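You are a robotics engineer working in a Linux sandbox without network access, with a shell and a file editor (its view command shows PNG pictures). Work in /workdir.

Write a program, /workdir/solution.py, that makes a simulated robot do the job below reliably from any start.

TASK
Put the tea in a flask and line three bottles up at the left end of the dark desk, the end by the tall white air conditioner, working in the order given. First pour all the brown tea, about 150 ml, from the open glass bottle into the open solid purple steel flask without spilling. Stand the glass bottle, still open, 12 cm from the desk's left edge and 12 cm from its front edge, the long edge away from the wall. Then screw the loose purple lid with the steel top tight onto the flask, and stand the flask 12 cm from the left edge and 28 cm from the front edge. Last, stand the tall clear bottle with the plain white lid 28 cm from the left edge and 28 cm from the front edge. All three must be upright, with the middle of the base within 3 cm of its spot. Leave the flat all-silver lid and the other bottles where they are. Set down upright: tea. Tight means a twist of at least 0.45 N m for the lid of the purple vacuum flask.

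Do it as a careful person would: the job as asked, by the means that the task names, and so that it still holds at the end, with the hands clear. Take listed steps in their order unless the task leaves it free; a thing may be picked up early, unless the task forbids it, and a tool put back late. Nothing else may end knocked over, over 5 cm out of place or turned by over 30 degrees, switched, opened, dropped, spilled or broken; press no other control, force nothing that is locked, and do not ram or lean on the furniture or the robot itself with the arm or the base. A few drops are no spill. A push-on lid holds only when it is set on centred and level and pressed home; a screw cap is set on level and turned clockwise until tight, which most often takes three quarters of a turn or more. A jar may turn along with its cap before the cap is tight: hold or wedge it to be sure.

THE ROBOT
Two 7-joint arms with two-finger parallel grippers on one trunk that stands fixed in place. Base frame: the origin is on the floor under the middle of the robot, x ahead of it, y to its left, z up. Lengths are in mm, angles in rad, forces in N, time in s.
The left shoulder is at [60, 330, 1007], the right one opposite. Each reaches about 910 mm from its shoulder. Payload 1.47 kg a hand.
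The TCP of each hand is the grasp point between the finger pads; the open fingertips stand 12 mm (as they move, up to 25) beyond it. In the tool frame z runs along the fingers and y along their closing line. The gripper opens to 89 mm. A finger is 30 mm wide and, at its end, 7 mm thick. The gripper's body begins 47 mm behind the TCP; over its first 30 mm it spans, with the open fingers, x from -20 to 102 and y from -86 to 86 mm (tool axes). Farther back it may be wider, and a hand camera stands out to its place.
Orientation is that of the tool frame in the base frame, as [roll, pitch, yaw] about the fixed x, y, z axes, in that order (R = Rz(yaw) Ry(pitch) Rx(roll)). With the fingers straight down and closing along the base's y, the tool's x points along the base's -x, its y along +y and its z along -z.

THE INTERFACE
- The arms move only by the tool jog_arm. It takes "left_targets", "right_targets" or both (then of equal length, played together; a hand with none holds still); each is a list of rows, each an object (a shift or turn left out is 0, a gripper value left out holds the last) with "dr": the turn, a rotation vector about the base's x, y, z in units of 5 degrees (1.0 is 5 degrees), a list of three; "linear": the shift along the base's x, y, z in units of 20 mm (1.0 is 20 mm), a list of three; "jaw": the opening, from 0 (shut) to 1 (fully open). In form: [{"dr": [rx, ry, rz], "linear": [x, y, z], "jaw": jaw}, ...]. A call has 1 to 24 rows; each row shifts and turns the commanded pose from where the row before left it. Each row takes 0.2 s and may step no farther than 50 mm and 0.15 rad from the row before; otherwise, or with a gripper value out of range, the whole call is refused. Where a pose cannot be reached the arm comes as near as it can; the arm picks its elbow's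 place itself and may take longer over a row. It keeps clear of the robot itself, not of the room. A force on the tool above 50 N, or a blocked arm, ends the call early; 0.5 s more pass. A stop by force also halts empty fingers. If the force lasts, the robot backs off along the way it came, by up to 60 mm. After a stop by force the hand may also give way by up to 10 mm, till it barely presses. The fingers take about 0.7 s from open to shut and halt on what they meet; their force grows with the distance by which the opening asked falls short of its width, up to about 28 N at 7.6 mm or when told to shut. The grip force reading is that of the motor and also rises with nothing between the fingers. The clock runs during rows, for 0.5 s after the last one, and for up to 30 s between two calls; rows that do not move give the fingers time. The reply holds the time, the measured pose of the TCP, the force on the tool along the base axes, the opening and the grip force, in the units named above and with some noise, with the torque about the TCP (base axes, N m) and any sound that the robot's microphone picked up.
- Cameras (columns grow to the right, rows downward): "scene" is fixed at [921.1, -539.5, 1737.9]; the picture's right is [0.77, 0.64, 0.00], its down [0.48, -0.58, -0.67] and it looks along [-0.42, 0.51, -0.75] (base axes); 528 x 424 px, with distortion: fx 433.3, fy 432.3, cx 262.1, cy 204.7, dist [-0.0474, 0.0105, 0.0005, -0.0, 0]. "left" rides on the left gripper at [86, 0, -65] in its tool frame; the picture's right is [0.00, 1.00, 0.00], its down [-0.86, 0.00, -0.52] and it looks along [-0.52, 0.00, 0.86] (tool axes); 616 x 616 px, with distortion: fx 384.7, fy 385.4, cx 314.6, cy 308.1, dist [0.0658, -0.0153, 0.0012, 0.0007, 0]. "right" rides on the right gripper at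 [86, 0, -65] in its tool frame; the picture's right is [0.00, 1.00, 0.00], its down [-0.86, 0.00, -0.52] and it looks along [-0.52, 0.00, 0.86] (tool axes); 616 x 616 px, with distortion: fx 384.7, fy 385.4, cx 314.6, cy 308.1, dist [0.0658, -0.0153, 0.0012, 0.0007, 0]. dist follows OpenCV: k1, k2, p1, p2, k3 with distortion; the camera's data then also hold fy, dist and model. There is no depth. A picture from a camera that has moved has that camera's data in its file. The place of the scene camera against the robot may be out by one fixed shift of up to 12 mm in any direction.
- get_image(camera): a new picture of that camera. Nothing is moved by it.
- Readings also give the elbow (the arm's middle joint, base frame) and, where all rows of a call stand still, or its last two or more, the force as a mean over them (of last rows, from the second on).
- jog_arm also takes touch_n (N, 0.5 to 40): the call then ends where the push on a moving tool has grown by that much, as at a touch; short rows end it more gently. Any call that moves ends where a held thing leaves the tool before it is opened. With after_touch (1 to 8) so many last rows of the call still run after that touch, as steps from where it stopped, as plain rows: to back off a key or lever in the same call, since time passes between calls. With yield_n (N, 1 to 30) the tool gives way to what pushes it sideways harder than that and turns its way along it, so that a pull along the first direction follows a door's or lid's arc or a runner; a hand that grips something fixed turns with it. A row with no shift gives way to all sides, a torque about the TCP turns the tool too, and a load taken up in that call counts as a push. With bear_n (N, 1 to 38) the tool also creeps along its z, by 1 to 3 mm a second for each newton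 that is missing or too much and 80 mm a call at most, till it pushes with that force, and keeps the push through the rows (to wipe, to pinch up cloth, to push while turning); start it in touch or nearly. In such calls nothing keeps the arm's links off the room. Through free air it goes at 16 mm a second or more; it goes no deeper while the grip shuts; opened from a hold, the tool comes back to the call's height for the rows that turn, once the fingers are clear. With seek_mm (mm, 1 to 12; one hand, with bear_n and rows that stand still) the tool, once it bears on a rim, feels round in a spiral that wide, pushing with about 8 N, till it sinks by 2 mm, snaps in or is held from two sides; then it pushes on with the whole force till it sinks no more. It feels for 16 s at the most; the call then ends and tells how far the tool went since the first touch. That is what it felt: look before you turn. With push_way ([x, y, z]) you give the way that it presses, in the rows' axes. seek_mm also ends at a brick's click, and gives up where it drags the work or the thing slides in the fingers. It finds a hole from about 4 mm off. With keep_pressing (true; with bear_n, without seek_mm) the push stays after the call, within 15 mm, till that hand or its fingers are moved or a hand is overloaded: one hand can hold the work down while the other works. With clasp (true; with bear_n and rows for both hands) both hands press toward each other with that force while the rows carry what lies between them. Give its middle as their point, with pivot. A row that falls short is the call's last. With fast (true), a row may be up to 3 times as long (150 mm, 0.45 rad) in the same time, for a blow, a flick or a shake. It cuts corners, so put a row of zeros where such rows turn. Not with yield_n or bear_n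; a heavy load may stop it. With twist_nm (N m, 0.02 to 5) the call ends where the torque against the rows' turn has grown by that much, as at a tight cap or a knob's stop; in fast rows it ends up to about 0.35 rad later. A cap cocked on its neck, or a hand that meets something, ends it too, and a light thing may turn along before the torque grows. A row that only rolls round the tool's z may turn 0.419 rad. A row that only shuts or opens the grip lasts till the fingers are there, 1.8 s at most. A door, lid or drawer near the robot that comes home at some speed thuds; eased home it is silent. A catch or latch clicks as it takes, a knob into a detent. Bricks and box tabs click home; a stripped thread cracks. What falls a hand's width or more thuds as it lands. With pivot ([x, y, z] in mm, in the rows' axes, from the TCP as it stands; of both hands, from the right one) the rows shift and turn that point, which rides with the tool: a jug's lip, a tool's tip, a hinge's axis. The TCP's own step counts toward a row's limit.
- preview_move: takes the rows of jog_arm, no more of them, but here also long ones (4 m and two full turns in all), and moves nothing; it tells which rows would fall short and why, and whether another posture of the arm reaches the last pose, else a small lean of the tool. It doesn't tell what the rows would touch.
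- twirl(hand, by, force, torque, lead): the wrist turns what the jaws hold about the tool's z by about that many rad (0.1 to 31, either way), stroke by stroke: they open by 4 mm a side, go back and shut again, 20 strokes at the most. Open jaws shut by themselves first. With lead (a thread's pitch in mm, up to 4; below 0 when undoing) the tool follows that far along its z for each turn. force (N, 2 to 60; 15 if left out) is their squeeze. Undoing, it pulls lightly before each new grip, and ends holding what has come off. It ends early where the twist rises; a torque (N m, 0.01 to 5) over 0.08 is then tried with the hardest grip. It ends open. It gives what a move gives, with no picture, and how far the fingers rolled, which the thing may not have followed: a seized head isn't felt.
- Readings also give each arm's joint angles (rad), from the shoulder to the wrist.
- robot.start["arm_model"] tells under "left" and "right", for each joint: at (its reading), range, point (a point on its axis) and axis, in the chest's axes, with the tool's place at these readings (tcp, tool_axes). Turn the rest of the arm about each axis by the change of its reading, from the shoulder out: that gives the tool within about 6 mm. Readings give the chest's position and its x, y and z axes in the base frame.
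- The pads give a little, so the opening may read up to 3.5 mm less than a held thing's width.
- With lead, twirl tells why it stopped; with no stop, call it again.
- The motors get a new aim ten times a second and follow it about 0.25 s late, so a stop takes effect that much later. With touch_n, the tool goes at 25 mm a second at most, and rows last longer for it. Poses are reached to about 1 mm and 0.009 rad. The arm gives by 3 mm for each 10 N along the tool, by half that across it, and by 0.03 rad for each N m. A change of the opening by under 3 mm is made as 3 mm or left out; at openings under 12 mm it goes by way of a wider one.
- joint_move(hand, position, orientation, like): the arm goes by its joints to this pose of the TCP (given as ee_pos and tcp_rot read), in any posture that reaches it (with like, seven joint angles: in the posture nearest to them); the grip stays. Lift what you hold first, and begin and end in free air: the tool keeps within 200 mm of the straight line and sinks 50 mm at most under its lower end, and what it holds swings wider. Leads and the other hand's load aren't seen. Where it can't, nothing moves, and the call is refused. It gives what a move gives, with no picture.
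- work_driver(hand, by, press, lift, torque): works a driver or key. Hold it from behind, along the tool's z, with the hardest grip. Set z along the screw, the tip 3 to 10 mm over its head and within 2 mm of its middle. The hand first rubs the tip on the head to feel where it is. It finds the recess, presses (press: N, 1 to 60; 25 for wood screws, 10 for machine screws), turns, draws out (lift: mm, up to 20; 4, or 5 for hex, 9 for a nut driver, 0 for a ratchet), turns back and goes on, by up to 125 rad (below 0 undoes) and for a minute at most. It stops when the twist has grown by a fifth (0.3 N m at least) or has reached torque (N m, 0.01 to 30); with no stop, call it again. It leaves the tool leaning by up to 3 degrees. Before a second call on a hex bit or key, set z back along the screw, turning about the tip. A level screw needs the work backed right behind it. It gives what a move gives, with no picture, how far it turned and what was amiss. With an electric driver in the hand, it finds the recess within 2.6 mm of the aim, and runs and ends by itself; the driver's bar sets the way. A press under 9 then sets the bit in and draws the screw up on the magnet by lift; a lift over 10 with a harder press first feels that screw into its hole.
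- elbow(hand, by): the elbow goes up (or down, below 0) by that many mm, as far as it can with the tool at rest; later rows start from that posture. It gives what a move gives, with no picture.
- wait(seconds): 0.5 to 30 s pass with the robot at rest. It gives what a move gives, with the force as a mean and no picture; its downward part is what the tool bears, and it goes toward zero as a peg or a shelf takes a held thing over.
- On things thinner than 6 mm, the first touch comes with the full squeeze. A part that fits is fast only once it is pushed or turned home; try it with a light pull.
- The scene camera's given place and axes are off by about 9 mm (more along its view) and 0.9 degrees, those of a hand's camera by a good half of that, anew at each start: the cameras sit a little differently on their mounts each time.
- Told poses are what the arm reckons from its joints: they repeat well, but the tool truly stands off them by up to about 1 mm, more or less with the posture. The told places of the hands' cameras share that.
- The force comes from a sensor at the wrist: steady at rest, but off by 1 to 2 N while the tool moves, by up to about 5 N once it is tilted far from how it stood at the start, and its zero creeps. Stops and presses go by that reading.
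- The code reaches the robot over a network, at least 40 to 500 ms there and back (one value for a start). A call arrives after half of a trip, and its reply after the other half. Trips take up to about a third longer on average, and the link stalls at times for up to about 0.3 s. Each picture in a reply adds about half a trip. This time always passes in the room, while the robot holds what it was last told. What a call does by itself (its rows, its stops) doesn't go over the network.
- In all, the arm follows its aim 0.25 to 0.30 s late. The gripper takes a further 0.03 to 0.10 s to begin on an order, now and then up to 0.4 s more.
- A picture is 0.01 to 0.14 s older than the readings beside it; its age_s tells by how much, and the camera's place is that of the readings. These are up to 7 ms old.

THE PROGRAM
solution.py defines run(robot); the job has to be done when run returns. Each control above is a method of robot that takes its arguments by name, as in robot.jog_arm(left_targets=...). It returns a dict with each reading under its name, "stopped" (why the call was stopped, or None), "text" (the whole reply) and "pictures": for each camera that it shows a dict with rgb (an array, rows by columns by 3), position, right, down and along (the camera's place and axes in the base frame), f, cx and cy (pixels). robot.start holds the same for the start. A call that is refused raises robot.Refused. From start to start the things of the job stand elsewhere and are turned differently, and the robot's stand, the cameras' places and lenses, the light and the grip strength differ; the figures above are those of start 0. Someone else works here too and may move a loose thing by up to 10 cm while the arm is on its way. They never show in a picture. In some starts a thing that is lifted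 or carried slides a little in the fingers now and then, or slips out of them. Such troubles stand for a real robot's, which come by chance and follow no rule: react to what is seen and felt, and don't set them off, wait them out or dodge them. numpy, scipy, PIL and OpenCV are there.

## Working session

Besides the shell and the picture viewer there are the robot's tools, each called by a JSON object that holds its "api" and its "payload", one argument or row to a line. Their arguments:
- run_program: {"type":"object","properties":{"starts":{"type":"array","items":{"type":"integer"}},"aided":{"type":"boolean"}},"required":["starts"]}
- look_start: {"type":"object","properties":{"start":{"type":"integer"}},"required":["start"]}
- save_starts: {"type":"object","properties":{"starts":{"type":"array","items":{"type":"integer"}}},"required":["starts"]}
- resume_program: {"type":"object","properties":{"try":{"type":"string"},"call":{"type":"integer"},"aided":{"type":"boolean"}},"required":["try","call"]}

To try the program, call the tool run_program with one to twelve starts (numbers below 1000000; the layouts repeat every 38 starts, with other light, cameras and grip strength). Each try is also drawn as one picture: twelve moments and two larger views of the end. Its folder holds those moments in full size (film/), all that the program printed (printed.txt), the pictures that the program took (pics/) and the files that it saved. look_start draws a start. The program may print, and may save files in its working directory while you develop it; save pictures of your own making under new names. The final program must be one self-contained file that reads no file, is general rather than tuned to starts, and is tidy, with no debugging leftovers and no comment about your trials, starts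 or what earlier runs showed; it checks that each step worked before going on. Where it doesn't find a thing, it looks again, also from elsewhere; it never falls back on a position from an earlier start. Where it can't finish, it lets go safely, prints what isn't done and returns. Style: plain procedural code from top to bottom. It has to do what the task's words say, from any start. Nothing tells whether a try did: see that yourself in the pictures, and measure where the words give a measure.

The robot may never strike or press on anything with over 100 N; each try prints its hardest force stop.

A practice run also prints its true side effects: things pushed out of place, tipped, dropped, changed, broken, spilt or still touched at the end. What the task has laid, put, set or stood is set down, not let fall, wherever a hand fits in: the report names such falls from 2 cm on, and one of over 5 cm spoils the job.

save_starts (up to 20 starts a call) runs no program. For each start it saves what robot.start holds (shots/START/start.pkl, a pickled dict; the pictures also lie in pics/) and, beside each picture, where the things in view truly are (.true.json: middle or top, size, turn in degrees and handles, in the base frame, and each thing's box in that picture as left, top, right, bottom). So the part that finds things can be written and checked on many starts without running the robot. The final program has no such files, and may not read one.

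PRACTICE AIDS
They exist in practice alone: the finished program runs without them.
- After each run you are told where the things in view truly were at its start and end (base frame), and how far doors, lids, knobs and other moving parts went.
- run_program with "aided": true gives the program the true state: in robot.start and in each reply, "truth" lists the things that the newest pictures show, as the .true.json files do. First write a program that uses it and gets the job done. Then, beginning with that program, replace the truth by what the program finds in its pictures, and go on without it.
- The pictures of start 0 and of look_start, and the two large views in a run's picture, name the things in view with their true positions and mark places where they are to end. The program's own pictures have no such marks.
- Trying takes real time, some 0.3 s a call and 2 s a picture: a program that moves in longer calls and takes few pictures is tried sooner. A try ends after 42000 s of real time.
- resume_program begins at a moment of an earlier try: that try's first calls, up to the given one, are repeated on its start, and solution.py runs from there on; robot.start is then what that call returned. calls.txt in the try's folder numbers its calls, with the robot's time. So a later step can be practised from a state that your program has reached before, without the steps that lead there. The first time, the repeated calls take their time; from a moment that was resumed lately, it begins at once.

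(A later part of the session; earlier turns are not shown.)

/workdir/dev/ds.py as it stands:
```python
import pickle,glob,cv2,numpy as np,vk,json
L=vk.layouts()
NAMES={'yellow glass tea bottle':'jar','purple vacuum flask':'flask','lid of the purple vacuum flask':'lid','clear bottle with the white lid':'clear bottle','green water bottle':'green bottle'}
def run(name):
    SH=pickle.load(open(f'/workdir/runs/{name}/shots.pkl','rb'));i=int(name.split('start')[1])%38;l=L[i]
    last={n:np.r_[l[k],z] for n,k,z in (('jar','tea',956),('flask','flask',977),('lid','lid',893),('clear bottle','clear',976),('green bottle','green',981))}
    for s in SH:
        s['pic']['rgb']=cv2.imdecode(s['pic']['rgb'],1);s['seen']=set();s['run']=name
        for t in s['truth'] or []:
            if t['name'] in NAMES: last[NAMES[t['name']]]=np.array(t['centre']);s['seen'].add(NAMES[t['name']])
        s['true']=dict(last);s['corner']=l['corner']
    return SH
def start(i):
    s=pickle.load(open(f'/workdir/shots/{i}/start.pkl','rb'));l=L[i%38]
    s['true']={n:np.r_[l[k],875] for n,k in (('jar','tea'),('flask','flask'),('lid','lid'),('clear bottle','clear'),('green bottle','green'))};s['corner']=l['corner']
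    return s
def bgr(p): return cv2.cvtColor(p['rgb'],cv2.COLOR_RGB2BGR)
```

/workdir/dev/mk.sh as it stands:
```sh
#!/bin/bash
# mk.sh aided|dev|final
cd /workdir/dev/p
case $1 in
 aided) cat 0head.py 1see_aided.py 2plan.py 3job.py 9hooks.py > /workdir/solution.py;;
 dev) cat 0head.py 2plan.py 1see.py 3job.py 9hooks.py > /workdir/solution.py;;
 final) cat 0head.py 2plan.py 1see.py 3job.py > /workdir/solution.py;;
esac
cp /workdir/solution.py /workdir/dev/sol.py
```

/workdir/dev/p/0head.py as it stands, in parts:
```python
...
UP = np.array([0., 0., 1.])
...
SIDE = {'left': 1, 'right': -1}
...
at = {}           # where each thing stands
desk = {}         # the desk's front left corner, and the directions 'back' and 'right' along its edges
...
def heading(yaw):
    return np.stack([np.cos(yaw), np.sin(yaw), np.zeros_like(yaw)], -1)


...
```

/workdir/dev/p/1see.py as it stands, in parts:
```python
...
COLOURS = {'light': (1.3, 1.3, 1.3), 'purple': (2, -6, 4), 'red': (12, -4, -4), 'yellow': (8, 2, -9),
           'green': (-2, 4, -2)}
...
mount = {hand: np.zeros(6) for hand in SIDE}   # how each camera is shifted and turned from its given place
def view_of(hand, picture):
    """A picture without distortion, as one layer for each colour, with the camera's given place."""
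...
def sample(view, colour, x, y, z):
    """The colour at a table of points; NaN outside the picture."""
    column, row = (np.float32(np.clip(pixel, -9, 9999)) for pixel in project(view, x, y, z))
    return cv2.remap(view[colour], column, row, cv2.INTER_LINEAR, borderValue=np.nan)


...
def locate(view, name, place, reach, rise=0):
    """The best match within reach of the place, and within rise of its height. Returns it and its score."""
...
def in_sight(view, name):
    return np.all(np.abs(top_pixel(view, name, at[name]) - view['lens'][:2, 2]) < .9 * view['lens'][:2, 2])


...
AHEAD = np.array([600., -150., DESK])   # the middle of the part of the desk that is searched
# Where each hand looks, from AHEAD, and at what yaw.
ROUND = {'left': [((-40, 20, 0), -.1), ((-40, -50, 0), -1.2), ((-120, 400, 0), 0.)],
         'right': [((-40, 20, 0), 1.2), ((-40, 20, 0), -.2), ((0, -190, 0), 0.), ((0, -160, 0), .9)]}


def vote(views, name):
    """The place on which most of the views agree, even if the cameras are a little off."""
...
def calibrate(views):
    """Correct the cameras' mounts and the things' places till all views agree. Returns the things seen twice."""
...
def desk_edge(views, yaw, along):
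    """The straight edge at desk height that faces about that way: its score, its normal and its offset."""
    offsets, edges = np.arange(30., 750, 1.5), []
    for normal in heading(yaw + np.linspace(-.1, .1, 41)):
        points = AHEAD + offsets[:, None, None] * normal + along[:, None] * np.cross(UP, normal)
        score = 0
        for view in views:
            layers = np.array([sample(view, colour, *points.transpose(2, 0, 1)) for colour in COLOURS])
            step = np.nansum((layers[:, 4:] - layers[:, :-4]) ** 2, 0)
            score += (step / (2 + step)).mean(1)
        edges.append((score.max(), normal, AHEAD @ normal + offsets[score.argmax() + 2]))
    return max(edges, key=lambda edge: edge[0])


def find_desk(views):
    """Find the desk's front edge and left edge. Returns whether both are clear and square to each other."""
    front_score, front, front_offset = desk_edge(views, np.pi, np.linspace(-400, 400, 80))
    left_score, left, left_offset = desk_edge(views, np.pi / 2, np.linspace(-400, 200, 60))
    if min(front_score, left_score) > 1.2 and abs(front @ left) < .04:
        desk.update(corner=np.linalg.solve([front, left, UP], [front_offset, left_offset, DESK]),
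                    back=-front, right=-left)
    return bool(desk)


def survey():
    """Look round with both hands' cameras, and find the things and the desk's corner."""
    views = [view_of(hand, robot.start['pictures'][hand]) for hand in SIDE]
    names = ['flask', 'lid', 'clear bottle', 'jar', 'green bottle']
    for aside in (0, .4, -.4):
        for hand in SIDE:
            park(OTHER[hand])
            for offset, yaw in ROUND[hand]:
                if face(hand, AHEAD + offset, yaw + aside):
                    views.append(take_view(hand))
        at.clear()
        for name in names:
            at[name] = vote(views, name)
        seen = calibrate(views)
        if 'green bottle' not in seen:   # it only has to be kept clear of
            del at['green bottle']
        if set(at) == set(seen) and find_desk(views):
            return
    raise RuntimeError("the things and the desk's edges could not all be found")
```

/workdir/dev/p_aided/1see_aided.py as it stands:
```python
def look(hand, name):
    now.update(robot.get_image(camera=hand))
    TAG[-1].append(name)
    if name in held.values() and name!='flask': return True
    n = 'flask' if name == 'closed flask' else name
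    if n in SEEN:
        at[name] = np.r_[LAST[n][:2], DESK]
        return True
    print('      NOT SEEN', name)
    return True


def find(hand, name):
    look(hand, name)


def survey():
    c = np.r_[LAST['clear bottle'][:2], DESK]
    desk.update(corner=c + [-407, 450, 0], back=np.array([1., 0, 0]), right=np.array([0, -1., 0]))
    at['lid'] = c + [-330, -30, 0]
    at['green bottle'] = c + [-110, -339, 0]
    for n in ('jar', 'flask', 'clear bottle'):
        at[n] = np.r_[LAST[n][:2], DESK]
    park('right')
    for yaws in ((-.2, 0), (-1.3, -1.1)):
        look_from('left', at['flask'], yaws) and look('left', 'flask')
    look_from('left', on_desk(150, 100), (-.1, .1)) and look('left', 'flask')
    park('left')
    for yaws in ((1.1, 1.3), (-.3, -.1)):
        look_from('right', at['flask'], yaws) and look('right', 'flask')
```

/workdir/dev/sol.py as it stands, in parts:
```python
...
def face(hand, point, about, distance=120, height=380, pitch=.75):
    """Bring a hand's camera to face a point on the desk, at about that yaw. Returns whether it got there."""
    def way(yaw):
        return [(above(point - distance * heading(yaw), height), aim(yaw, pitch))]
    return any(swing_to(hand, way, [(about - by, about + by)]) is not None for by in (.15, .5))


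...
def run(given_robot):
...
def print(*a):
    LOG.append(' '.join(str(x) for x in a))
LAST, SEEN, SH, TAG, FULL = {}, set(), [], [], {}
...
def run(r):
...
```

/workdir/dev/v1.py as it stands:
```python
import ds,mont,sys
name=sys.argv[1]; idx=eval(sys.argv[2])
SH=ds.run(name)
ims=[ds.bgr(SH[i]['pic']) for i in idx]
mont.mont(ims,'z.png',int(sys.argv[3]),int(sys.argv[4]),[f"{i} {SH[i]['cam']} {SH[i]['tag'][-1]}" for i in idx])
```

```bash
cd /workdir; ls shots | tr '\n' ' '; grep -h REFUSED runs/011*/log.txt; cat > dev/sv.py <<'E'
import sys,ds,numpy as np,time,os
src=''.join(open('/workdir/dev/p/'+f).read() for f in ('0head.py','2plan.py','1see.py'))
exec(src)
np.set_printoptions(precision=1,suppress=True,linewidth=200)
import warnings;warnings.filterwarnings('ignore')
for name in sys.argv[1:]:
    i=int(name.split('start')[1]);S=ds.start(i);SH=ds.run(name)[:7]
    for h in mount: mount[h]=np.zeros(6)
    at.clear();desk.clear()
    views=[view_of(h,S['pictures'][h]) for h in SIDE]+[view_of(s['cam'],s['pic']) for s in SH]
    t=time.time()
    for n in ['flask','lid','clear bottle','jar','green bottle']:
        at[n]=vote(views,n)
    print(name,{n:(at[n]-S['true'][n])[:2] for n in at},'%.1fs'%(time.time()-t))
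    seen=calibrate(views);print(' seen',seen,mount)
    for n in at:
        print('  ',n,(at[n]-S['true'][n])[:2],' '.join('%.2f'%locate(v,n,at[n],4)[1] if in_sight(v,n) else ' -- ' for v in views))
    f=desk_edge(views, np.pi, np.linspace(-400, 400, 80));l=desk_edge(views, np.pi / 2, np.linspace(-400, 200, 60))
    print('  desk',f,l,S['corner'])
E
cd dev; python3 sv.py 011_start16 011_start18 011_start20
```

```text
0 1 10 11 12 13 14 15 16 17 18 19 2 20 21 22 23 24 25 26 27 28 29 3 30 31 32 33 34 35 36 37 4 5 6 7 8 9 9 face><genexpr>>swing_to joint_move REFUSED it found no way there; nothing moved
9 face><genexpr>>swing_to joint_move REFUSED it found no way there; nothing moved
011_start16 {'flask': array([2., 1.]), 'lid': array([4., 2.]), 'clear bottle': array([-2.,  0.]), 'jar': array([-3. ,  1.5]), 'green bottle': array([0., 7.])} 12.2s
 seen ['flask', 'lid', 'clear bottle', 'jar', 'green bottle'] {'left': array([  0.8,   3.7, -12.9,  -0.4,   0.1,  -2.2]), 'right': array([ 3.5,  1.1,  1.5, -0.5, -2.2,  1. ])}
   flask [-0.8 -1.9] 0.39 0.57 0.49 0.53  --  0.58 0.53  --  0.61
   lid [-0.2 -2. ] 0.51 0.53 0.52 0.55 0.63 0.54 0.55 0.31 0.53
   clear bottle [-2.7 -2. ] 0.44 0.37 0.56  --   --  0.55 0.60  --   -- 
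   jar [-0.5 -1.3]  --  0.29 0.36 0.39  --  0.53 0.43 0.47 0.47
   green bottle [-0.9  3. ]  --  0.00 0.72 0.70  --   --  0.70 0.65 0.65
  desk (np.float32(3.4254172), array([-1.,  0.,  0.]), np.float64(-340.5)) (np.float32(2.1217594), array([-0.,  1.,  0.]), np.float64(-130.30004062165193)) [343. 400.]
011_start18 {'flask': array([6., 3.]), 'lid': array([6., 4.]), 'clear bottle': array([8., 6.]), 'jar': array([ 3.5, -1.5]), 'green bottle': array([10.,  5.])} 9.6s
 seen ['flask', 'lid', 'clear bottle', 'jar', 'green bottle'] {'left': array([ 5.9, -1.5,  8.6, -0.7,  0.2,  1.7]), 'right': array([ 0.8,  3. ,  0.1, -0.4, -2.1,  0.7])}
   flask [ 0.7 -0.5] 0.31 0.52 0.56 0.55  --  0.52 0.50 0.56 0.53
   lid [1.6 0.2] 0.51 0.46 0.55 0.52  --  0.51 0.49 0.22 0.50
   clear bottle [-2.  -0.6]  --  0.18  --   --   --  0.40 0.58  --   -- 
   jar [ 0.5 -0.6]  --  0.25 0.44 0.43  --  0.36 0.39 0.35 0.27
   green bottle [-0.2  4.1]  --  0.00  --   --   --   --  0.75 0.61 0.63
  desk (np.float32(2.985444), array([-1.,  0.,  0.]), np.float64(-393.0)) (np.float32(2.3886783), array([-0.1,  1. ,  0. ]), np.float64(-141.65067477980077)) [393. 350.]
011_start20 {'flask': array([4., 3.]), 'lid': array([2., 0.]), 'clear bottle': array([ 4., -2.]), 'jar': array([ 3., -6.]), 'green bottle': array([ 2., -3.])} 11.2s
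 seen ['flask', 'lid', 'jar', 'green bottle'] {'left': array([-4.3,  0.7, -2.1, -0.7,  0.4, -0.7]), 'right': array([-6.5,  2.6,  5.3, -0.1, -1. , -1.3])}
   flask [-3.   0.9] 0.32 0.53 0.53 0.49  --  0.55 0.55  --  0.60
   lid [-1.6  0.1] 0.48 0.50 0.45 0.43  --  0.49 0.49 0.33 0.51
   clear bottle [-4.4  1.5] 0.26 0.31  --   --   --   --   --   --   -- 
   jar [-1.   0.4]  --  0.19 0.34 0.31  --  0.28 0.41 0.48 0.49
   green bottle [-0.7  5. ]  --  0.01  --   --   --   --   --  0.55 0.59
  desk (np.float32(2.890992), array([-1.,  0.,  0.]), np.float64(-391.5)) (np.float32(2.2368891), array([0., 1., 0.]), np.float64(352.5018624961093)) [393. 350.]
```

```bash
cd /workdir/dev; python3 v1.py 011_start16 "range(8)" 4 400; cp z.png z1.png; python3 v1.py 011_start20 "range(8)" 4 400
```

```text
(no output)
```

View /workdir/dev/z1.png

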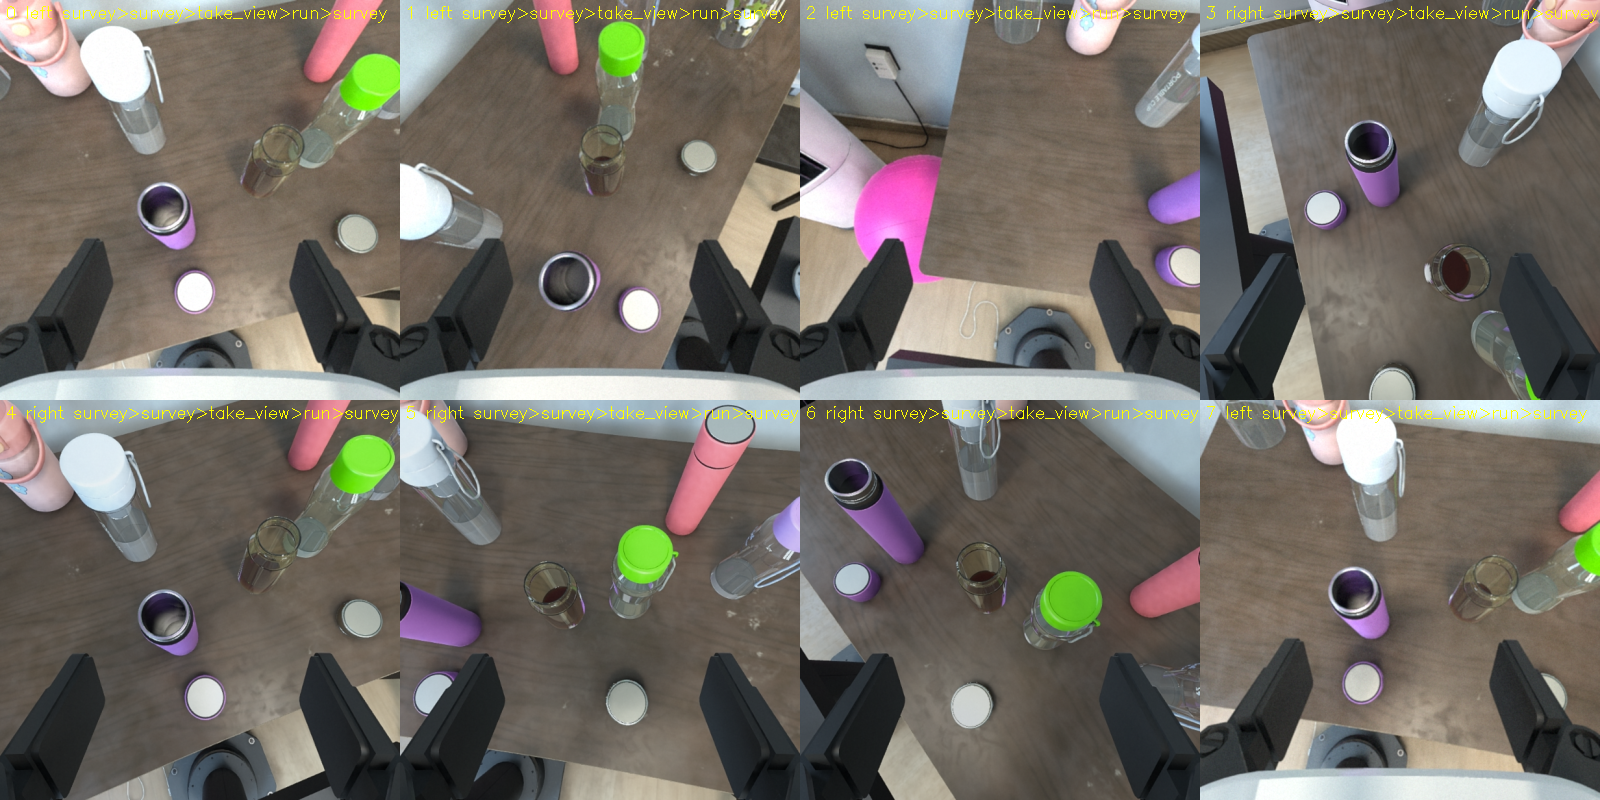

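View /workdir/dev/z.png

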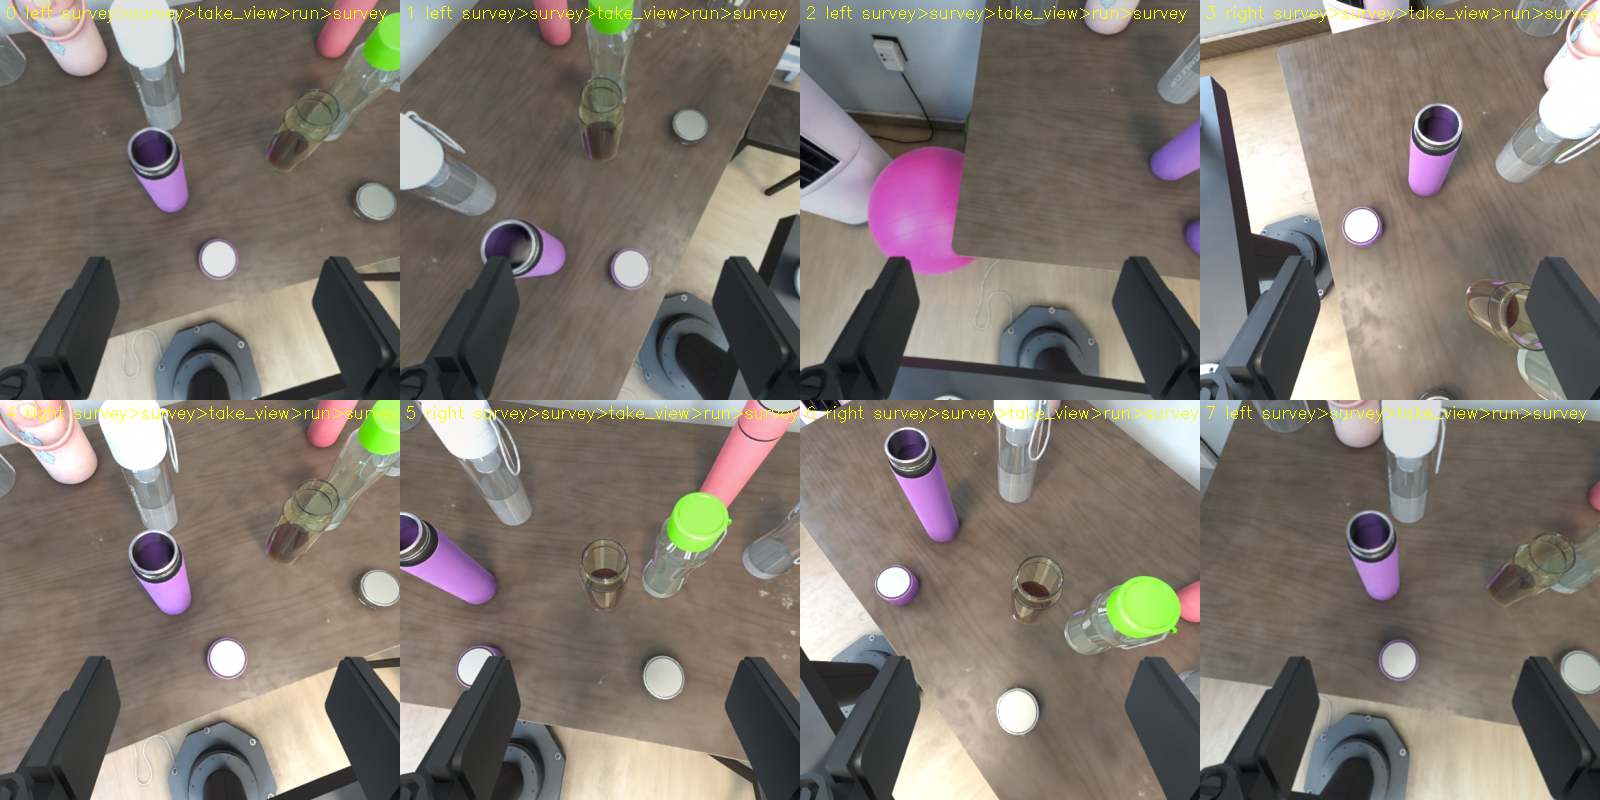

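```bash
cd /workdir/dev; cat > sv2.py <<'E'
import sys,ds,numpy as np,time,os,glob
src=''.join(open('/workdir/dev/p/'+f).read() for f in ('0head.py','2plan.py','1see.py'))
exec(src)
np.set_printoptions(precision=2,suppress=True,linewidth=200)
import warnings;warnings.filterwarnings('ignore')
import re
def table(views,yaw,along):
    offsets=np.arange(30.,750,1.5);T=[];N=heading(yaw + np.linspace(-.1, .1, 41))
    for normal in N:
        points = AHEAD + offsets[:, None, None] * normal + along[:, None] * np.cross(UP, normal)
        sc=[]
        for view in views:
            layers = np.array([sample(view, colour, *points.transpose(2, 0, 1)) for colour in COLOURS])
            step = np.nansum((layers[:, 4:] - layers[:, :-4]) ** 2, 0)
            sc.append((step / (2 + step)).mean(1))
        T.append(sc)
    return np.array(T),(N@AHEAD)[:,None]+offsets[2:-2],N
for d in sorted(glob.glob('/workdir/runs/011_*')):
    name=os.path.basename(d)
    i=int(name.split('start')[1]);S=ds.start(i);SH=ds.run(name)[:7]
    for h in mount: mount[h]=np.zeros(6)
    at.clear();desk.clear()
    views=[view_of(h,S['pictures'][h]) for h in SIDE]+[view_of(s['cam'],s['pic']) for s in SH]
    at.update(S['true']);calibrate(views)
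    for yaw,along,tr in ((np.pi,np.linspace(-400,400,80),-S['corner'][0]),(np.pi/2,np.linspace(-400,200,60),S['corner'][1])):
        T,O,N=table(views,yaw,along)
        C=np.r_[S['corner'],875]
        good=np.abs(O-(N@C)[:,None])<45
        out=name+' %.1f'%yaw
        for lab,sc in (('sum',T.sum(1)),('top2',np.sort(T,1)[:,-2:].sum(1)),('top3',np.sort(T,1)[:,-3:].sum(1)),('sq',(T**2).sum(1))):
            k=np.unravel_index((sc*good).argmax(),sc.shape)
            out+=f' | {lab} {sc[k]:.2f} vs {(sc*~good).max():.2f} err {O[k]-N[k[0]]@C:.1f}'
        print(out,T[k[0],:,k[1]])
E
python3 sv2.py
```

```text
011_start11 3.1 | sum 3.10 vs 1.15 err 2.5 | top2 1.17 vs 0.74 err 7.0 | top3 1.62 vs 0.80 err 8.0 | sq 1.21 vs 0.33 err 6.5 [0.49 0.61 0.29 0.5  0.05 0.26 0.24 0.27 0.24]
011_start11 1.6 | sum 2.50 vs 1.68 err -2.0 | top2 1.59 vs 0.64 err -2.0 | top3 2.08 vs 0.87 err -0.5 | sq 1.60 vs 0.38 err -2.0 [0.74 0.23 0.   0.   0.85 0.48 0.   0.   0.19]
011_start12 3.1 | sum 3.15 vs 1.25 err 2.0 | top2 1.14 vs 1.05 err 1.5 | top3 1.48 vs 1.08 err 1.0 | sq 1.24 vs 0.55 err 2.0 [0.33 0.34 0.34 0.46 0.09 0.57 0.38 0.35 0.3 ]
011_start12 1.6 | sum 2.35 vs 1.77 err -2.0 | top2 1.55 vs 0.57 err -2.0 | top3 1.99 vs 0.83 err -2.0 | sq 1.47 vs 0.39 err -2.0 [0.74 0.22 0.   0.   0.82 0.44 0.   0.   0.14]
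011_start13 3.1 | sum 3.14 vs 1.17 err -2.5 | top2 1.15 vs 0.99 err -1.0 | top3 1.64 vs 1.02 err -1.0 | sq 1.30 vs 0.50 err -1.0 [0.15 0.64 0.24 0.49 0.15 0.51 0.12 0.36 0.37]
011_start13 1.6 | sum 2.24 vs 1.74 err -1.0 | top2 1.62 vs 0.64 err -1.0 | top3 2.00 vs 0.93 err 0.1 | sq 1.48 vs 0.43 err -1.0 [0.78 0.08 0.   0.   0.84 0.38 0.   0.   0.17]
011_start14 3.1 | sum 3.37 vs 1.19 err 5.3 | top2 1.13 vs 0.84 err 1.0 | top3 1.61 vs 0.87 err 2.5 | sq 1.44 vs 0.36 err 5.3 [0.34 0.56 0.42 0.57 0.08 0.44 0.33 0.36 0.28]
011_start14 1.6 | sum 2.17 vs 2.04 err 1.8 | top2 1.57 vs 0.81 err 0.5 | top3 1.93 vs 1.14 err 1.8 | sq 1.40 vs 0.62 err 1.8 [0.75 0.17 0.   0.   0.82 0.36 0.   0.   0.06]
011_start15 3.1 | sum 3.11 vs 1.19 err -2.0 | top2 1.14 vs 0.71 err 1.8 | top3 1.50 vs 0.88 err -2.0 | sq 1.26 vs 0.36 err -2.0 [0.21 0.19 0.41 0.53 0.11 0.55 0.41 0.34 0.36]
011_start15 1.6 | sum 2.50 vs 1.54 err 1.3 | top2 1.66 vs 0.64 err -0.2 | top3 2.07 vs 0.86 err 1.3 | sq 1.61 vs 0.35 err 1.3 [0.76 0.23 0.   0.   0.86 0.45 0.   0.   0.2 ]
011_start16 3.1 | sum 3.43 vs 1.25 err 2.5 | top2 1.15 vs 1.03 err 2.8 | top3 1.51 vs 1.07 err 1.3 | sq 1.42 vs 0.54 err 2.5 [0.45 0.51 0.38 0.39 0.14 0.55 0.38 0.33 0.3 ]
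011_start16 1.6 | sum 1.75 vs 2.12 err -4.2 | top2 1.21 vs 0.89 err -2.7 | top3 1.55 vs 1.22 err -5.5 | sq 0.93 vs 0.68 err -5.5 [0.42 0.1  0.   0.   0.79 0.34 0.   0.   0.05]
011_start17 3.1 | sum 3.23 vs 1.21 err 3.8 | top2 1.08 vs 0.98 err 2.8 | top3 1.52 vs 1.01 err -0.5 | sq 1.30 vs 0.49 err 3.8 [0.4  0.32 0.35 0.46 0.07 0.56 0.4  0.34 0.34]
011_start17 1.6 | sum 2.00 vs 1.92 err -1.2 | top2 1.31 vs 0.75 err 0.3 | top3 1.69 vs 1.05 err -1.2 | sq 1.09 vs 0.53 err -1.2 [0.49 0.22 0.   0.   0.79 0.4  0.   0.   0.1 ]
011_start18 3.1 | sum 2.99 vs 1.22 err -0.0 | top2 1.10 vs 0.99 err 1.0 | top3 1.46 vs 1.02 err -1.5 | sq 1.14 vs 0.50 err -1.5 [0.15 0.17 0.29 0.46 0.17 0.5  0.35 0.37 0.5 ]
011_start18 1.6 | sum 2.33 vs 2.40 err 0.1 | top2 1.59 vs 0.93 err 0.1 | top3 2.01 vs 1.32 err 0.1 | sq 1.49 vs 0.80 err 0.1 [0.78 0.14 0.   0.   0.81 0.42 0.   0.   0.18]
011_start20 3.1 | sum 2.89 vs 1.30 err 1.5 | top2 1.15 vs 1.00 err 9.0 | top3 1.46 vs 1.04 err 11.0 | sq 1.08 vs 0.51 err 1.5 [0.12 0.2  0.3  0.47 0.16 0.49 0.35 0.36 0.44]
011_start20 1.6 | sum 2.24 vs 1.72 err 0.5 | top2 1.49 vs 0.61 err -2.0 | top3 1.96 vs 0.86 err 0.5 | sq 1.37 vs 0.38 err 0.5 [0.7  0.12 0.   0.   0.79 0.47 0.   0.   0.16]
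011_start21 3.1 | sum 3.15 vs 1.06 err 3.3 | top2 1.14 vs 0.72 err 3.3 | top3 1.47 vs 0.89 err -0.5 | sq 1.24 vs 0.36 err -0.5 [0.17 0.26 0.4  0.52 0.1  0.55 0.4  0.34 0.36]
011_start21 1.6 | sum 2.67 vs 1.56 err 0.0 | top2 1.63 vs 0.76 err 1.5 | top3 2.21 vs 1.03 err 1.5 | sq 1.77 vs 0.41 err 1.5 [0.77 0.21 0.   0.   0.86 0.58 0.   0.   0.23]
011_start22 3.1 | sum 3.03 vs 1.21 err 3.5 | top2 1.13 vs 0.85 err 1.0 | top3 1.51 vs 0.87 err 1.0 | sq 1.23 vs 0.40 err 1.0 [0.22 0.12 0.38 0.53 0.11 0.6  0.38 0.35 0.32]
011_start22 1.6 | sum 2.42 vs 1.82 err -2.0 | top2 1.61 vs 0.66 err -2.0 | top3 2.06 vs 0.91 err 0.8 | sq 1.56 vs 0.43 err -2.0 [0.76 0.2  0.   0.   0.85 0.45 0.   0.   0.16]
011_start23 3.1 | sum 2.89 vs 1.25 err 0.5 | top2 0.94 vs 0.79 err -0.2 | top3 1.31 vs 0.89 err 0.5 | sq 1.00 vs 0.39 err 0.5 [0.31 0.46 0.29 0.41 0.22 0.45 0.3  0.2  0.26]
011_start23 1.6 | sum 2.84 vs 1.73 err 0.0 | top2 1.60 vs 0.64 err 0.0 | top3 2.18 vs 0.89 err 0.0 | sq 1.84 vs 0.39 err 0.0 [0.76 0.36 0.   0.   0.84 0.59 0.   0.   0.29]
```

```bash
cd /workdir/dev; python3 - <<'E'
s=open('sv2.py').read()
s=s.replace("""        for lab,sc in (('sum',T.sum(1)),('top2',np.sort(T,1)[:,-2:].sum(1)),('top3',np.sort(T,1)[:,-3:].sum(1)),('sq',(T**2).sum(1))):
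""","""        beyond=O>(N@np.array(list(at.values())).T).max(1)[:,None]+30
        S_=T.sum(1); pk=S_-cv2.blur(S_,(21,1))
        for lab,sc in (('sum',S_*beyond),('pk',pk),('pkb',pk*beyond),('sq',(T**2).sum(1)*beyond)):
""").replace("print(out,T[k[0],:,k[1]])","print(out)")
open('sv2.py','w').write(s)
E
python3 sv2.py
```

```text
011_start11 3.1 | sum 3.10 vs 1.15 err 2.5 | pk 1.85 vs 0.40 err 2.5 | pkb 1.85 vs 0.40 err 2.5 | sq 1.21 vs 0.33 err 6.5
011_start11 1.6 | sum 2.50 vs 1.68 err -2.0 | pk 1.74 vs 0.30 err -2.0 | pkb 1.74 vs 0.30 err -2.0 | sq 1.60 vs 0.38 err -2.0
011_start12 3.1 | sum 3.15 vs 1.25 err 2.0 | pk 1.89 vs 0.68 err 2.0 | pkb 1.89 vs 0.68 err 2.0 | sq 1.24 vs 0.55 err 2.0
011_start12 1.6 | sum 2.35 vs 1.56 err -2.0 | pk 1.58 vs 0.36 err -2.0 | pkb 1.58 vs 0.36 err -2.0 | sq 1.47 vs 0.31 err -2.0
011_start13 3.1 | sum 3.14 vs 1.17 err -2.5 | pk 1.81 vs 0.65 err -2.5 | pkb 1.81 vs 0.65 err -2.5 | sq 1.30 vs 0.50 err -1.0
011_start13 1.6 | sum 2.24 vs 1.20 err -1.0 | pk 1.42 vs 0.41 err -1.0 | pkb 1.42 vs 0.26 err -1.0 | sq 1.48 vs 0.20 err -1.0
011_start14 3.1 | sum 3.37 vs 1.19 err 5.3 | pk 2.12 vs 0.52 err 5.3 | pkb 2.12 vs 0.52 err 5.3 | sq 1.44 vs 0.36 err 5.3
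011_start14 1.6 | sum 2.17 vs 1.50 err 1.8 | pk 1.52 vs 0.60 err 1.8 | pkb 1.52 vs 0.30 err 1.8 | sq 1.40 vs 0.29 err 1.8
011_start15 3.1 | sum 3.11 vs 1.19 err -2.0 | pk 1.84 vs 0.50 err -2.0 | pkb 1.84 vs 0.50 err -2.0 | sq 1.26 vs 0.36 err -2.0
011_start15 1.6 | sum 2.50 vs 1.54 err 1.3 | pk 1.67 vs 0.56 err 1.3 | pkb 1.67 vs 0.56 err 1.3 | sq 1.61 vs 0.35 err 1.3
011_start16 3.1 | sum 3.43 vs 1.25 err 2.5 | pk 2.12 vs 0.67 err 2.5 | pkb 2.12 vs 0.67 err 2.5 | sq 1.42 vs 0.54 err 2.5
011_start16 1.6 | sum 1.75 vs 1.70 err -4.2 | pk 1.15 vs 0.62 err -4.2 | pkb 1.15 vs 0.34 err -4.2 | sq 0.93 vs 0.37 err -5.5
011_start17 3.1 | sum 3.23 vs 1.21 err 3.8 | pk 1.91 vs 0.63 err 3.8 | pkb 1.91 vs 0.63 err 3.8 | sq 1.30 vs 0.49 err 3.8
011_start17 1.6 | sum 2.00 vs 1.52 err -1.2 | pk 1.32 vs 0.47 err -1.2 | pkb 1.32 vs 0.27 err -1.2 | sq 1.09 vs 0.28 err -1.2
011_start18 3.1 | sum 2.99 vs 1.22 err -0.0 | pk 1.69 vs 0.66 err -0.0 | pkb 1.69 vs 0.66 err -0.0 | sq 1.14 vs 0.50 err -1.5
011_start18 1.6 | sum 2.33 vs 2.40 err 0.1 | pk 1.52 vs 0.74 err 0.1 | pkb 1.52 vs 0.74 err 0.1 | sq 1.49 vs 0.80 err 0.1
011_start20 3.1 | sum 2.89 vs 1.30 err 1.5 | pk 1.60 vs 0.65 err 1.5 | pkb 1.60 vs 0.65 err 1.5 | sq 1.08 vs 0.51 err 1.5
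011_start20 1.6 | sum 2.24 vs 1.11 err 0.5 | pk 1.47 vs 0.40 err 0.5 | pkb 1.47 vs 0.23 err 0.5 | sq 1.37 vs 0.17 err 0.5
011_start21 3.1 | sum 3.15 vs 1.06 err 3.3 | pk 1.92 vs 0.46 err 3.3 | pkb 1.92 vs 0.46 err 3.3 | sq 1.24 vs 0.36 err -0.5
011_start21 1.6 | sum 2.67 vs 1.45 err 0.0 | pk 1.83 vs 0.40 err 0.0 | pkb 1.83 vs 0.34 err 0.0 | sq 1.77 vs 0.31 err 1.5
011_start22 3.1 | sum 3.03 vs 1.21 err 3.5 | pk 1.81 vs 0.50 err 3.5 | pkb 1.81 vs 0.50 err 3.5 | sq 1.23 vs 0.40 err 1.0
011_start22 1.6 | sum 2.42 vs 1.80 err -2.0 | pk 1.66 vs 0.40 err -2.0 | pkb 1.66 vs 0.26 err -2.0 | sq 1.56 vs 0.43 err -2.0
011_start23 3.1 | sum 2.89 vs 1.20 err 0.5 | pk 1.82 vs 0.50 err 0.5 | pkb 1.82 vs 0.50 err 0.5 | sq 1.00 vs 0.39 err 0.5
011_start23 1.6 | sum 2.84 vs 1.73 err 0.0 | pk 1.94 vs 0.50 err 0.0 | pkb 1.94 vs 0.50 err 0.0 | sq 1.84 vs 0.39 err 0.0
```

```bash
cd /workdir/dev; python3 - <<'E'
s=open('p/1see.py').read()
s=s.replace("""# Where each hand looks, from AHEAD, and at what yaw.
ROUND = {'left': [((-40, 20, 0), -.1), ((-40, -50, 0), -1.2), ((-120, 400, 0), 0.)],
         'right': [((-40, 20, 0), 1.2), ((-40, 20, 0), -.2), ((0, -190, 0), 0.), ((0, -160, 0), .9)]}
""","""# Where each hand looks, from AHEAD, and at what yaw and pitch.
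ROUND = {'left': [((-40, 20, 0), -.1, .55), ((-40, -50, 0), -1.2, .75), ((-120, 400, 0), 0., .75),
                  ((-60, 380, 0), 1., .75)],
         'right': [((-40, 20, 0), 1.2, .7), ((-40, 20, 0), -.2, .55), ((0, -190, 0), 0., .75),
                   ((0, -160, 0), .9, .55)]}
""")
s=s.replace("""            for offset, yaw in ROUND[hand]:
                if face(hand, AHEAD + offset, yaw + aside):""","""            for offset, yaw, pitch in ROUND[hand]:
                if face(hand, AHEAD + offset, yaw + aside, pitch=pitch):""")
s=s.replace("""            score += (step / (2 + step)).mean(1)
""","""            score += (step / (2 + step)).mean(1)
        score -= cv2.blur(score, (1, 21))[:, 0]   # an edge is sharp, clutter is not
""")
s=s.replace("min(front_score, left_score) > 1.2","min(front_score, left_score) > .9")
open('p/1see.py','w').write(s)
E
python3 sv.py 011_start16 011_start18; cat all.sh; cat fake.py
```

```text
011_start16 {'flask': array([2., 1.]), 'lid': array([4., 2.]), 'clear bottle': array([-2.,  0.]), 'jar': array([-3. ,  1.5]), 'green bottle': array([0., 7.])} 12.5s
 seen ['flask', 'lid', 'clear bottle', 'jar', 'green bottle'] {'left': array([  0.8,   3.7, -12.9,  -0.4,   0.1,  -2.2]), 'right': array([ 3.5,  1.1,  1.5, -0.5, -2.2,  1. ])}
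   flask [-0.8 -1.9] 0.39 0.57 0.49 0.53  --  0.58 0.53  --  0.61
   lid [-0.2 -2. ] 0.51 0.53 0.52 0.55 0.63 0.54 0.55 0.31 0.53
   clear bottle [-2.7 -2. ] 0.44 0.37 0.56  --   --  0.55 0.60  --   -- 
   jar [-0.5 -1.3]  --  0.29 0.36 0.39  --  0.53 0.43 0.47 0.47
   green bottle [-0.9  3. ]  --  0.00 0.72 0.70  --   --  0.70 0.65 0.65
  desk (np.float32(2.1164021), array([-1.,  0.,  0.]), np.float64(-340.5)) (np.float32(1.1622243), array([0., 1., 0.]), np.float64(397.5018624961093)) [343. 400.]
011_start18 {'flask': array([6., 3.]), 'lid': array([6., 4.]), 'clear bottle': array([8., 6.]), 'jar': array([ 3.5, -1.5]), 'green bottle': array([10.,  5.])} 11.8s
 seen ['flask', 'lid', 'clear bottle', 'jar', 'green bottle'] {'left': array([ 5.9, -1.5,  8.6, -0.7,  0.2,  1.7]), 'right': array([ 0.8,  3. ,  0.1, -0.4, -2.1,  0.7])}
   flask [ 0.7 -0.5] 0.31 0.52 0.56 0.55  --  0.52 0.50 0.56 0.53
   lid [1.6 0.2] 0.51 0.46 0.55 0.52  --  0.51 0.49 0.22 0.50
   clear bottle [-2.  -0.6]  --  0.18  --   --   --  0.40 0.58  --   -- 
   jar [ 0.5 -0.6]  --  0.25 0.44 0.43  --  0.36 0.39 0.35 0.27
   green bottle [-0.2  4.1]  --  0.00  --   --   --   --  0.75 0.61 0.63
  desk (np.float32(1.6815892), array([-1.,  0.,  0.]), np.float64(-393.0)) (np.float32(1.5284142), array([0., 1., 0.]), np.float64(354.0073999380003)) [393. 350.]
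export OMP_NUM_THREADS=1; cd /workdir/dev; python3 fake.py $1 $(seq $2 2 $3) > /tmp/a.txt 2>&1 & python3 fake.py $1 $(seq $(($2+1)) 2 $3) > /tmp/b.txt 2>&1; wait; sort -n /tmp/a.txt /tmp/b.txt | cut -c1-260
"""Kinematic stand-in for the robot, to try the planner and the retries on all layouts. usage: fake.py MODE N..."""
import sys,pickle,numpy as np,io,contextlib,importlib,time
from scipy.spatial.transform import Rotation
import vk,sol
L=vk.layouts()
INV={v:k for k,v in sol.NAMES.items()}
class Fake:
    class Refused(Exception): pass
    def __init__(s,i,mode):
        s.rng=np.random.default_rng(i);i%=38
        s.start=dict(pickle.load(open(f'/workdir/shots/{i}/start.pkl','rb')));l=s.l=L[i]
        s.things={n:np.r_[l[k],875.] for n,k in (('jar','tea'),('flask','flask'),('lid','lid'),('clear bottle','clear'),('green bottle','green'))}
        s.q={h:np.array(s.start[h+'_joint angles']) for h in ('left','right')};s.w={'left':89,'right':89};s.t=0;s.grab={};s.worst=[];s.rolled=0;s.ev=[]
        s.mover=s.rng.choice(['jar','flask','lid','clear bottle']) if 'm' in mode else None
        s.slip=s.rng.choice(['jar','flask','lid','clear bottle']) if 's' in mode else None;s.gone=0
        s.start['truth']=s.truth()
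    def truth(s): return [dict(name=INV[n],centre=p.round(1).tolist(),tilt=0,yaw=0) for n,p in s.things.items()]
    def fk(s,h):
        t,T,_,_=sol.forward(h,s.q[h][None]);return t[0],T[0]
    def reply(s,stopped=None):
        s.t+=1.3;r=dict(time=s.t,stopped=stopped,text='')
        for h in s.q:
            t,T=s.fk(h)
            if h in s.grab: s.things[s.grab[h][0]]=t+T@s.grab[h][1]
            r.update({h+'_ee_pos':t.tolist(),h+'_tcp_rot':Rotation.from_matrix(T).as_euler('xyz').tolist(),h+'_joint angles':s.q[h].tolist(),h+'_gripper_width':s.w[h],h+'_force':[0,0,-4*(h in s.grab)],h+'_torque':[0,0,0]})
        r['truth']=s.truth();return r
    def note(s,h):
        p=s.fk(h)[0]
        if s.mover and np.linalg.norm(p-s.things[s.mover]-[0,0,sol.SIZE[s.mover][1]/2])<200:
            for _ in range(200):
                q=s.things[s.mover]+s.rng.uniform(60,100)*sol.heading(np.array(s.rng.uniform(0,6.3)))
                if q[0]>s.l['corner'][0]+45 and all(sol.apart(q,o)>100 for n,o in s.things.items() if n!=s.mover) and np.linalg.norm(sol.balls(h,s.q[h][None])[0]-q-[0,0,sol.SIZE[s.mover][1]],axis=1).min()>100: s.ev.append(('moved',s.mover,(q-s.things[s.mover])[:2].round().tolist()));s.things[s.mover]=q;break
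            s.mover=None
        keep=dict(sol.at)
        for n in sol.at: sol.at[n]=s.things['flask' if n=='closed flask' else n]
        ig=[n for n in sol.at if sol.apart(keep[n],p)<100 and p[2]<875+330 and not (n=='flask' and sol.held.get(h)=='jar')]
        if len(sol.held)==2 or 'closed flask' in sol.held.values(): ig.append('arm')
        m=sol.room(h,s.q[h][None],sol.obstacles(h,ig))[0];q=s.q[h];why=''
        if m<20:
            lim=100*np.minimum(q-vk.LO,vk.HI-q)
            why='stretch' if abs(100*(q[3]-.5)-m)<1e-6 else 'J%d'%(lim.argmin()+1) if abs(lim.min()-m)<1e-6 else 'desk' if abs(sol.room(h,q[None],np.array([[0,0,0,0,0,0.]]))[0]-m)<1e-6 else min([(sol.room(h,q[None],o[None])[0],str(o[:2].round())) for o in sol.obstacles(h,ig)])[1]
        sol.at.update(keep)
        s.worst.append((m.round(),h,sol.held.get(h,'')+':'+sys._getframe(5).f_code.co_name+':'+why))
    def jog_arm(s,touch_n=None,bear_n=None,seek_mm=None,**kw):
        (k,rows),=kw.items();h=k.split('_')[0];p,R=s.fk(h);assert 0<len(rows)<=24
        for row in rows:
            p=p+20*np.array(row.get('linear',[0,0,0]));R=Rotation.from_rotvec(np.radians(5)*np.array(row.get('dr',[0,0,0]))).as_matrix()@R
            for _ in range(3): s.q[h]=sol.follow(h,s.q[h][None],p,R)[0][0]
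            s.note(h)
            if 'jaw' in row:
                if row['jaw']==0:
                    n=min((n for n in s.things if not(n=='lid' and s.things[n][2]>1000)),key=lambda n:np.linalg.norm((s.things[n]-p)[:2]));s.grab[h]=(n,(s.things[n]-p)@R);s.w[h]=77 if n in('jar','clear bottle') else 68;s.gone=0
                else: s.grab.pop(h,None);s.w[h]=89
            if h in s.grab:
                n,off=s.grab[h];b=p+R@off;s.gone+=20*np.linalg.norm(row.get('linear',0))
                if n==s.slip and s.gone>60: s.slip=None;s.ev.append(('slip',n));s.things[n]=sol.above(b,0);s.grab.pop(h);s.w[h]=0;return s.reply('left the tool')
                if touch_n==4 and b[2]<875+(192 if n=='lid' and sol.apart(b,s.things['flask'])<20 else 0): return s.reply('touch')
        return s.reply()
    def joint_move(s,hand,position,orientation,like):
        s.q[hand]=np.array(like);s.note(hand);return s.reply()
    def wait(s,seconds): return s.reply()
    def twirl(s,**k): s.rolled+=6;return {**s.reply(),'fingers rolled':6,'text':'rose to the torque'*(s.rolled>12)}
def patch(f):
    sol.take_view=sol.view_of=lambda h,*a:{'hand':h};sol.in_sight=lambda v,n:sol.apart(sol.at[n],sol.pose(v['hand'])[0]+100*sol.heading(sol.facing(v['hand'])[0]))<250
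    def locate(v,n,place,reach,rise=0):
        t=f.things[{'closed flask':'flask','steel top':'lid'}.get(n,n)]
        return (t if rise else sol.above(t,0),.6) if abs(t-place)[:2].max()<reach+5 else (place,0)
    sol.locate=locate;sol.vote=lambda v,n:f.things[n];sol.calibrate=lambda v:list(sol.at);sol._inspect=lambda:(0,False)
    sol.find_desk=lambda v:sol.desk.update(corner=np.r_[f.l['corner'],875.],back=np.array([1.,0,0]),right=np.array([0,-1.,0])) or True
if __name__=='__main__':
  for i in map(int,sys.argv[2:]):
    importlib.reload(sol);f=Fake(i,sys.argv[1]);patch(f);t=time.time();res='ok'
    try: sol._run(sol.Spy(f))
    except Exception as e:
        import traceback;res=traceback.format_exc()[-300:]
    out='\n'.join(sol.LOG);open(f'/tmp/fake{i}.txt','w').write(out)
    for l in sol.LOG:
        if 'Not done' in l: res=l[l.index('Reason'):]
    w={}
    for m,h,who in f.worst: w[h[0]+':'+who]=min(w.get(h[0]+':'+who,99),m)
    print(i,res,'%.0fs'%(time.time()-t),'fails',out.count(' None '),f.ev,{k:int(v) for k,v in w.items() if v<6},flush=True)
```

```bash
cd /workdir; bash dev/mk.sh dev; grep -n "SURVEY_ONLY" solution.py
```

```text
960:    if SURVEY_ONLY: raise SystemExit
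961:SURVEY_ONLY = False
```

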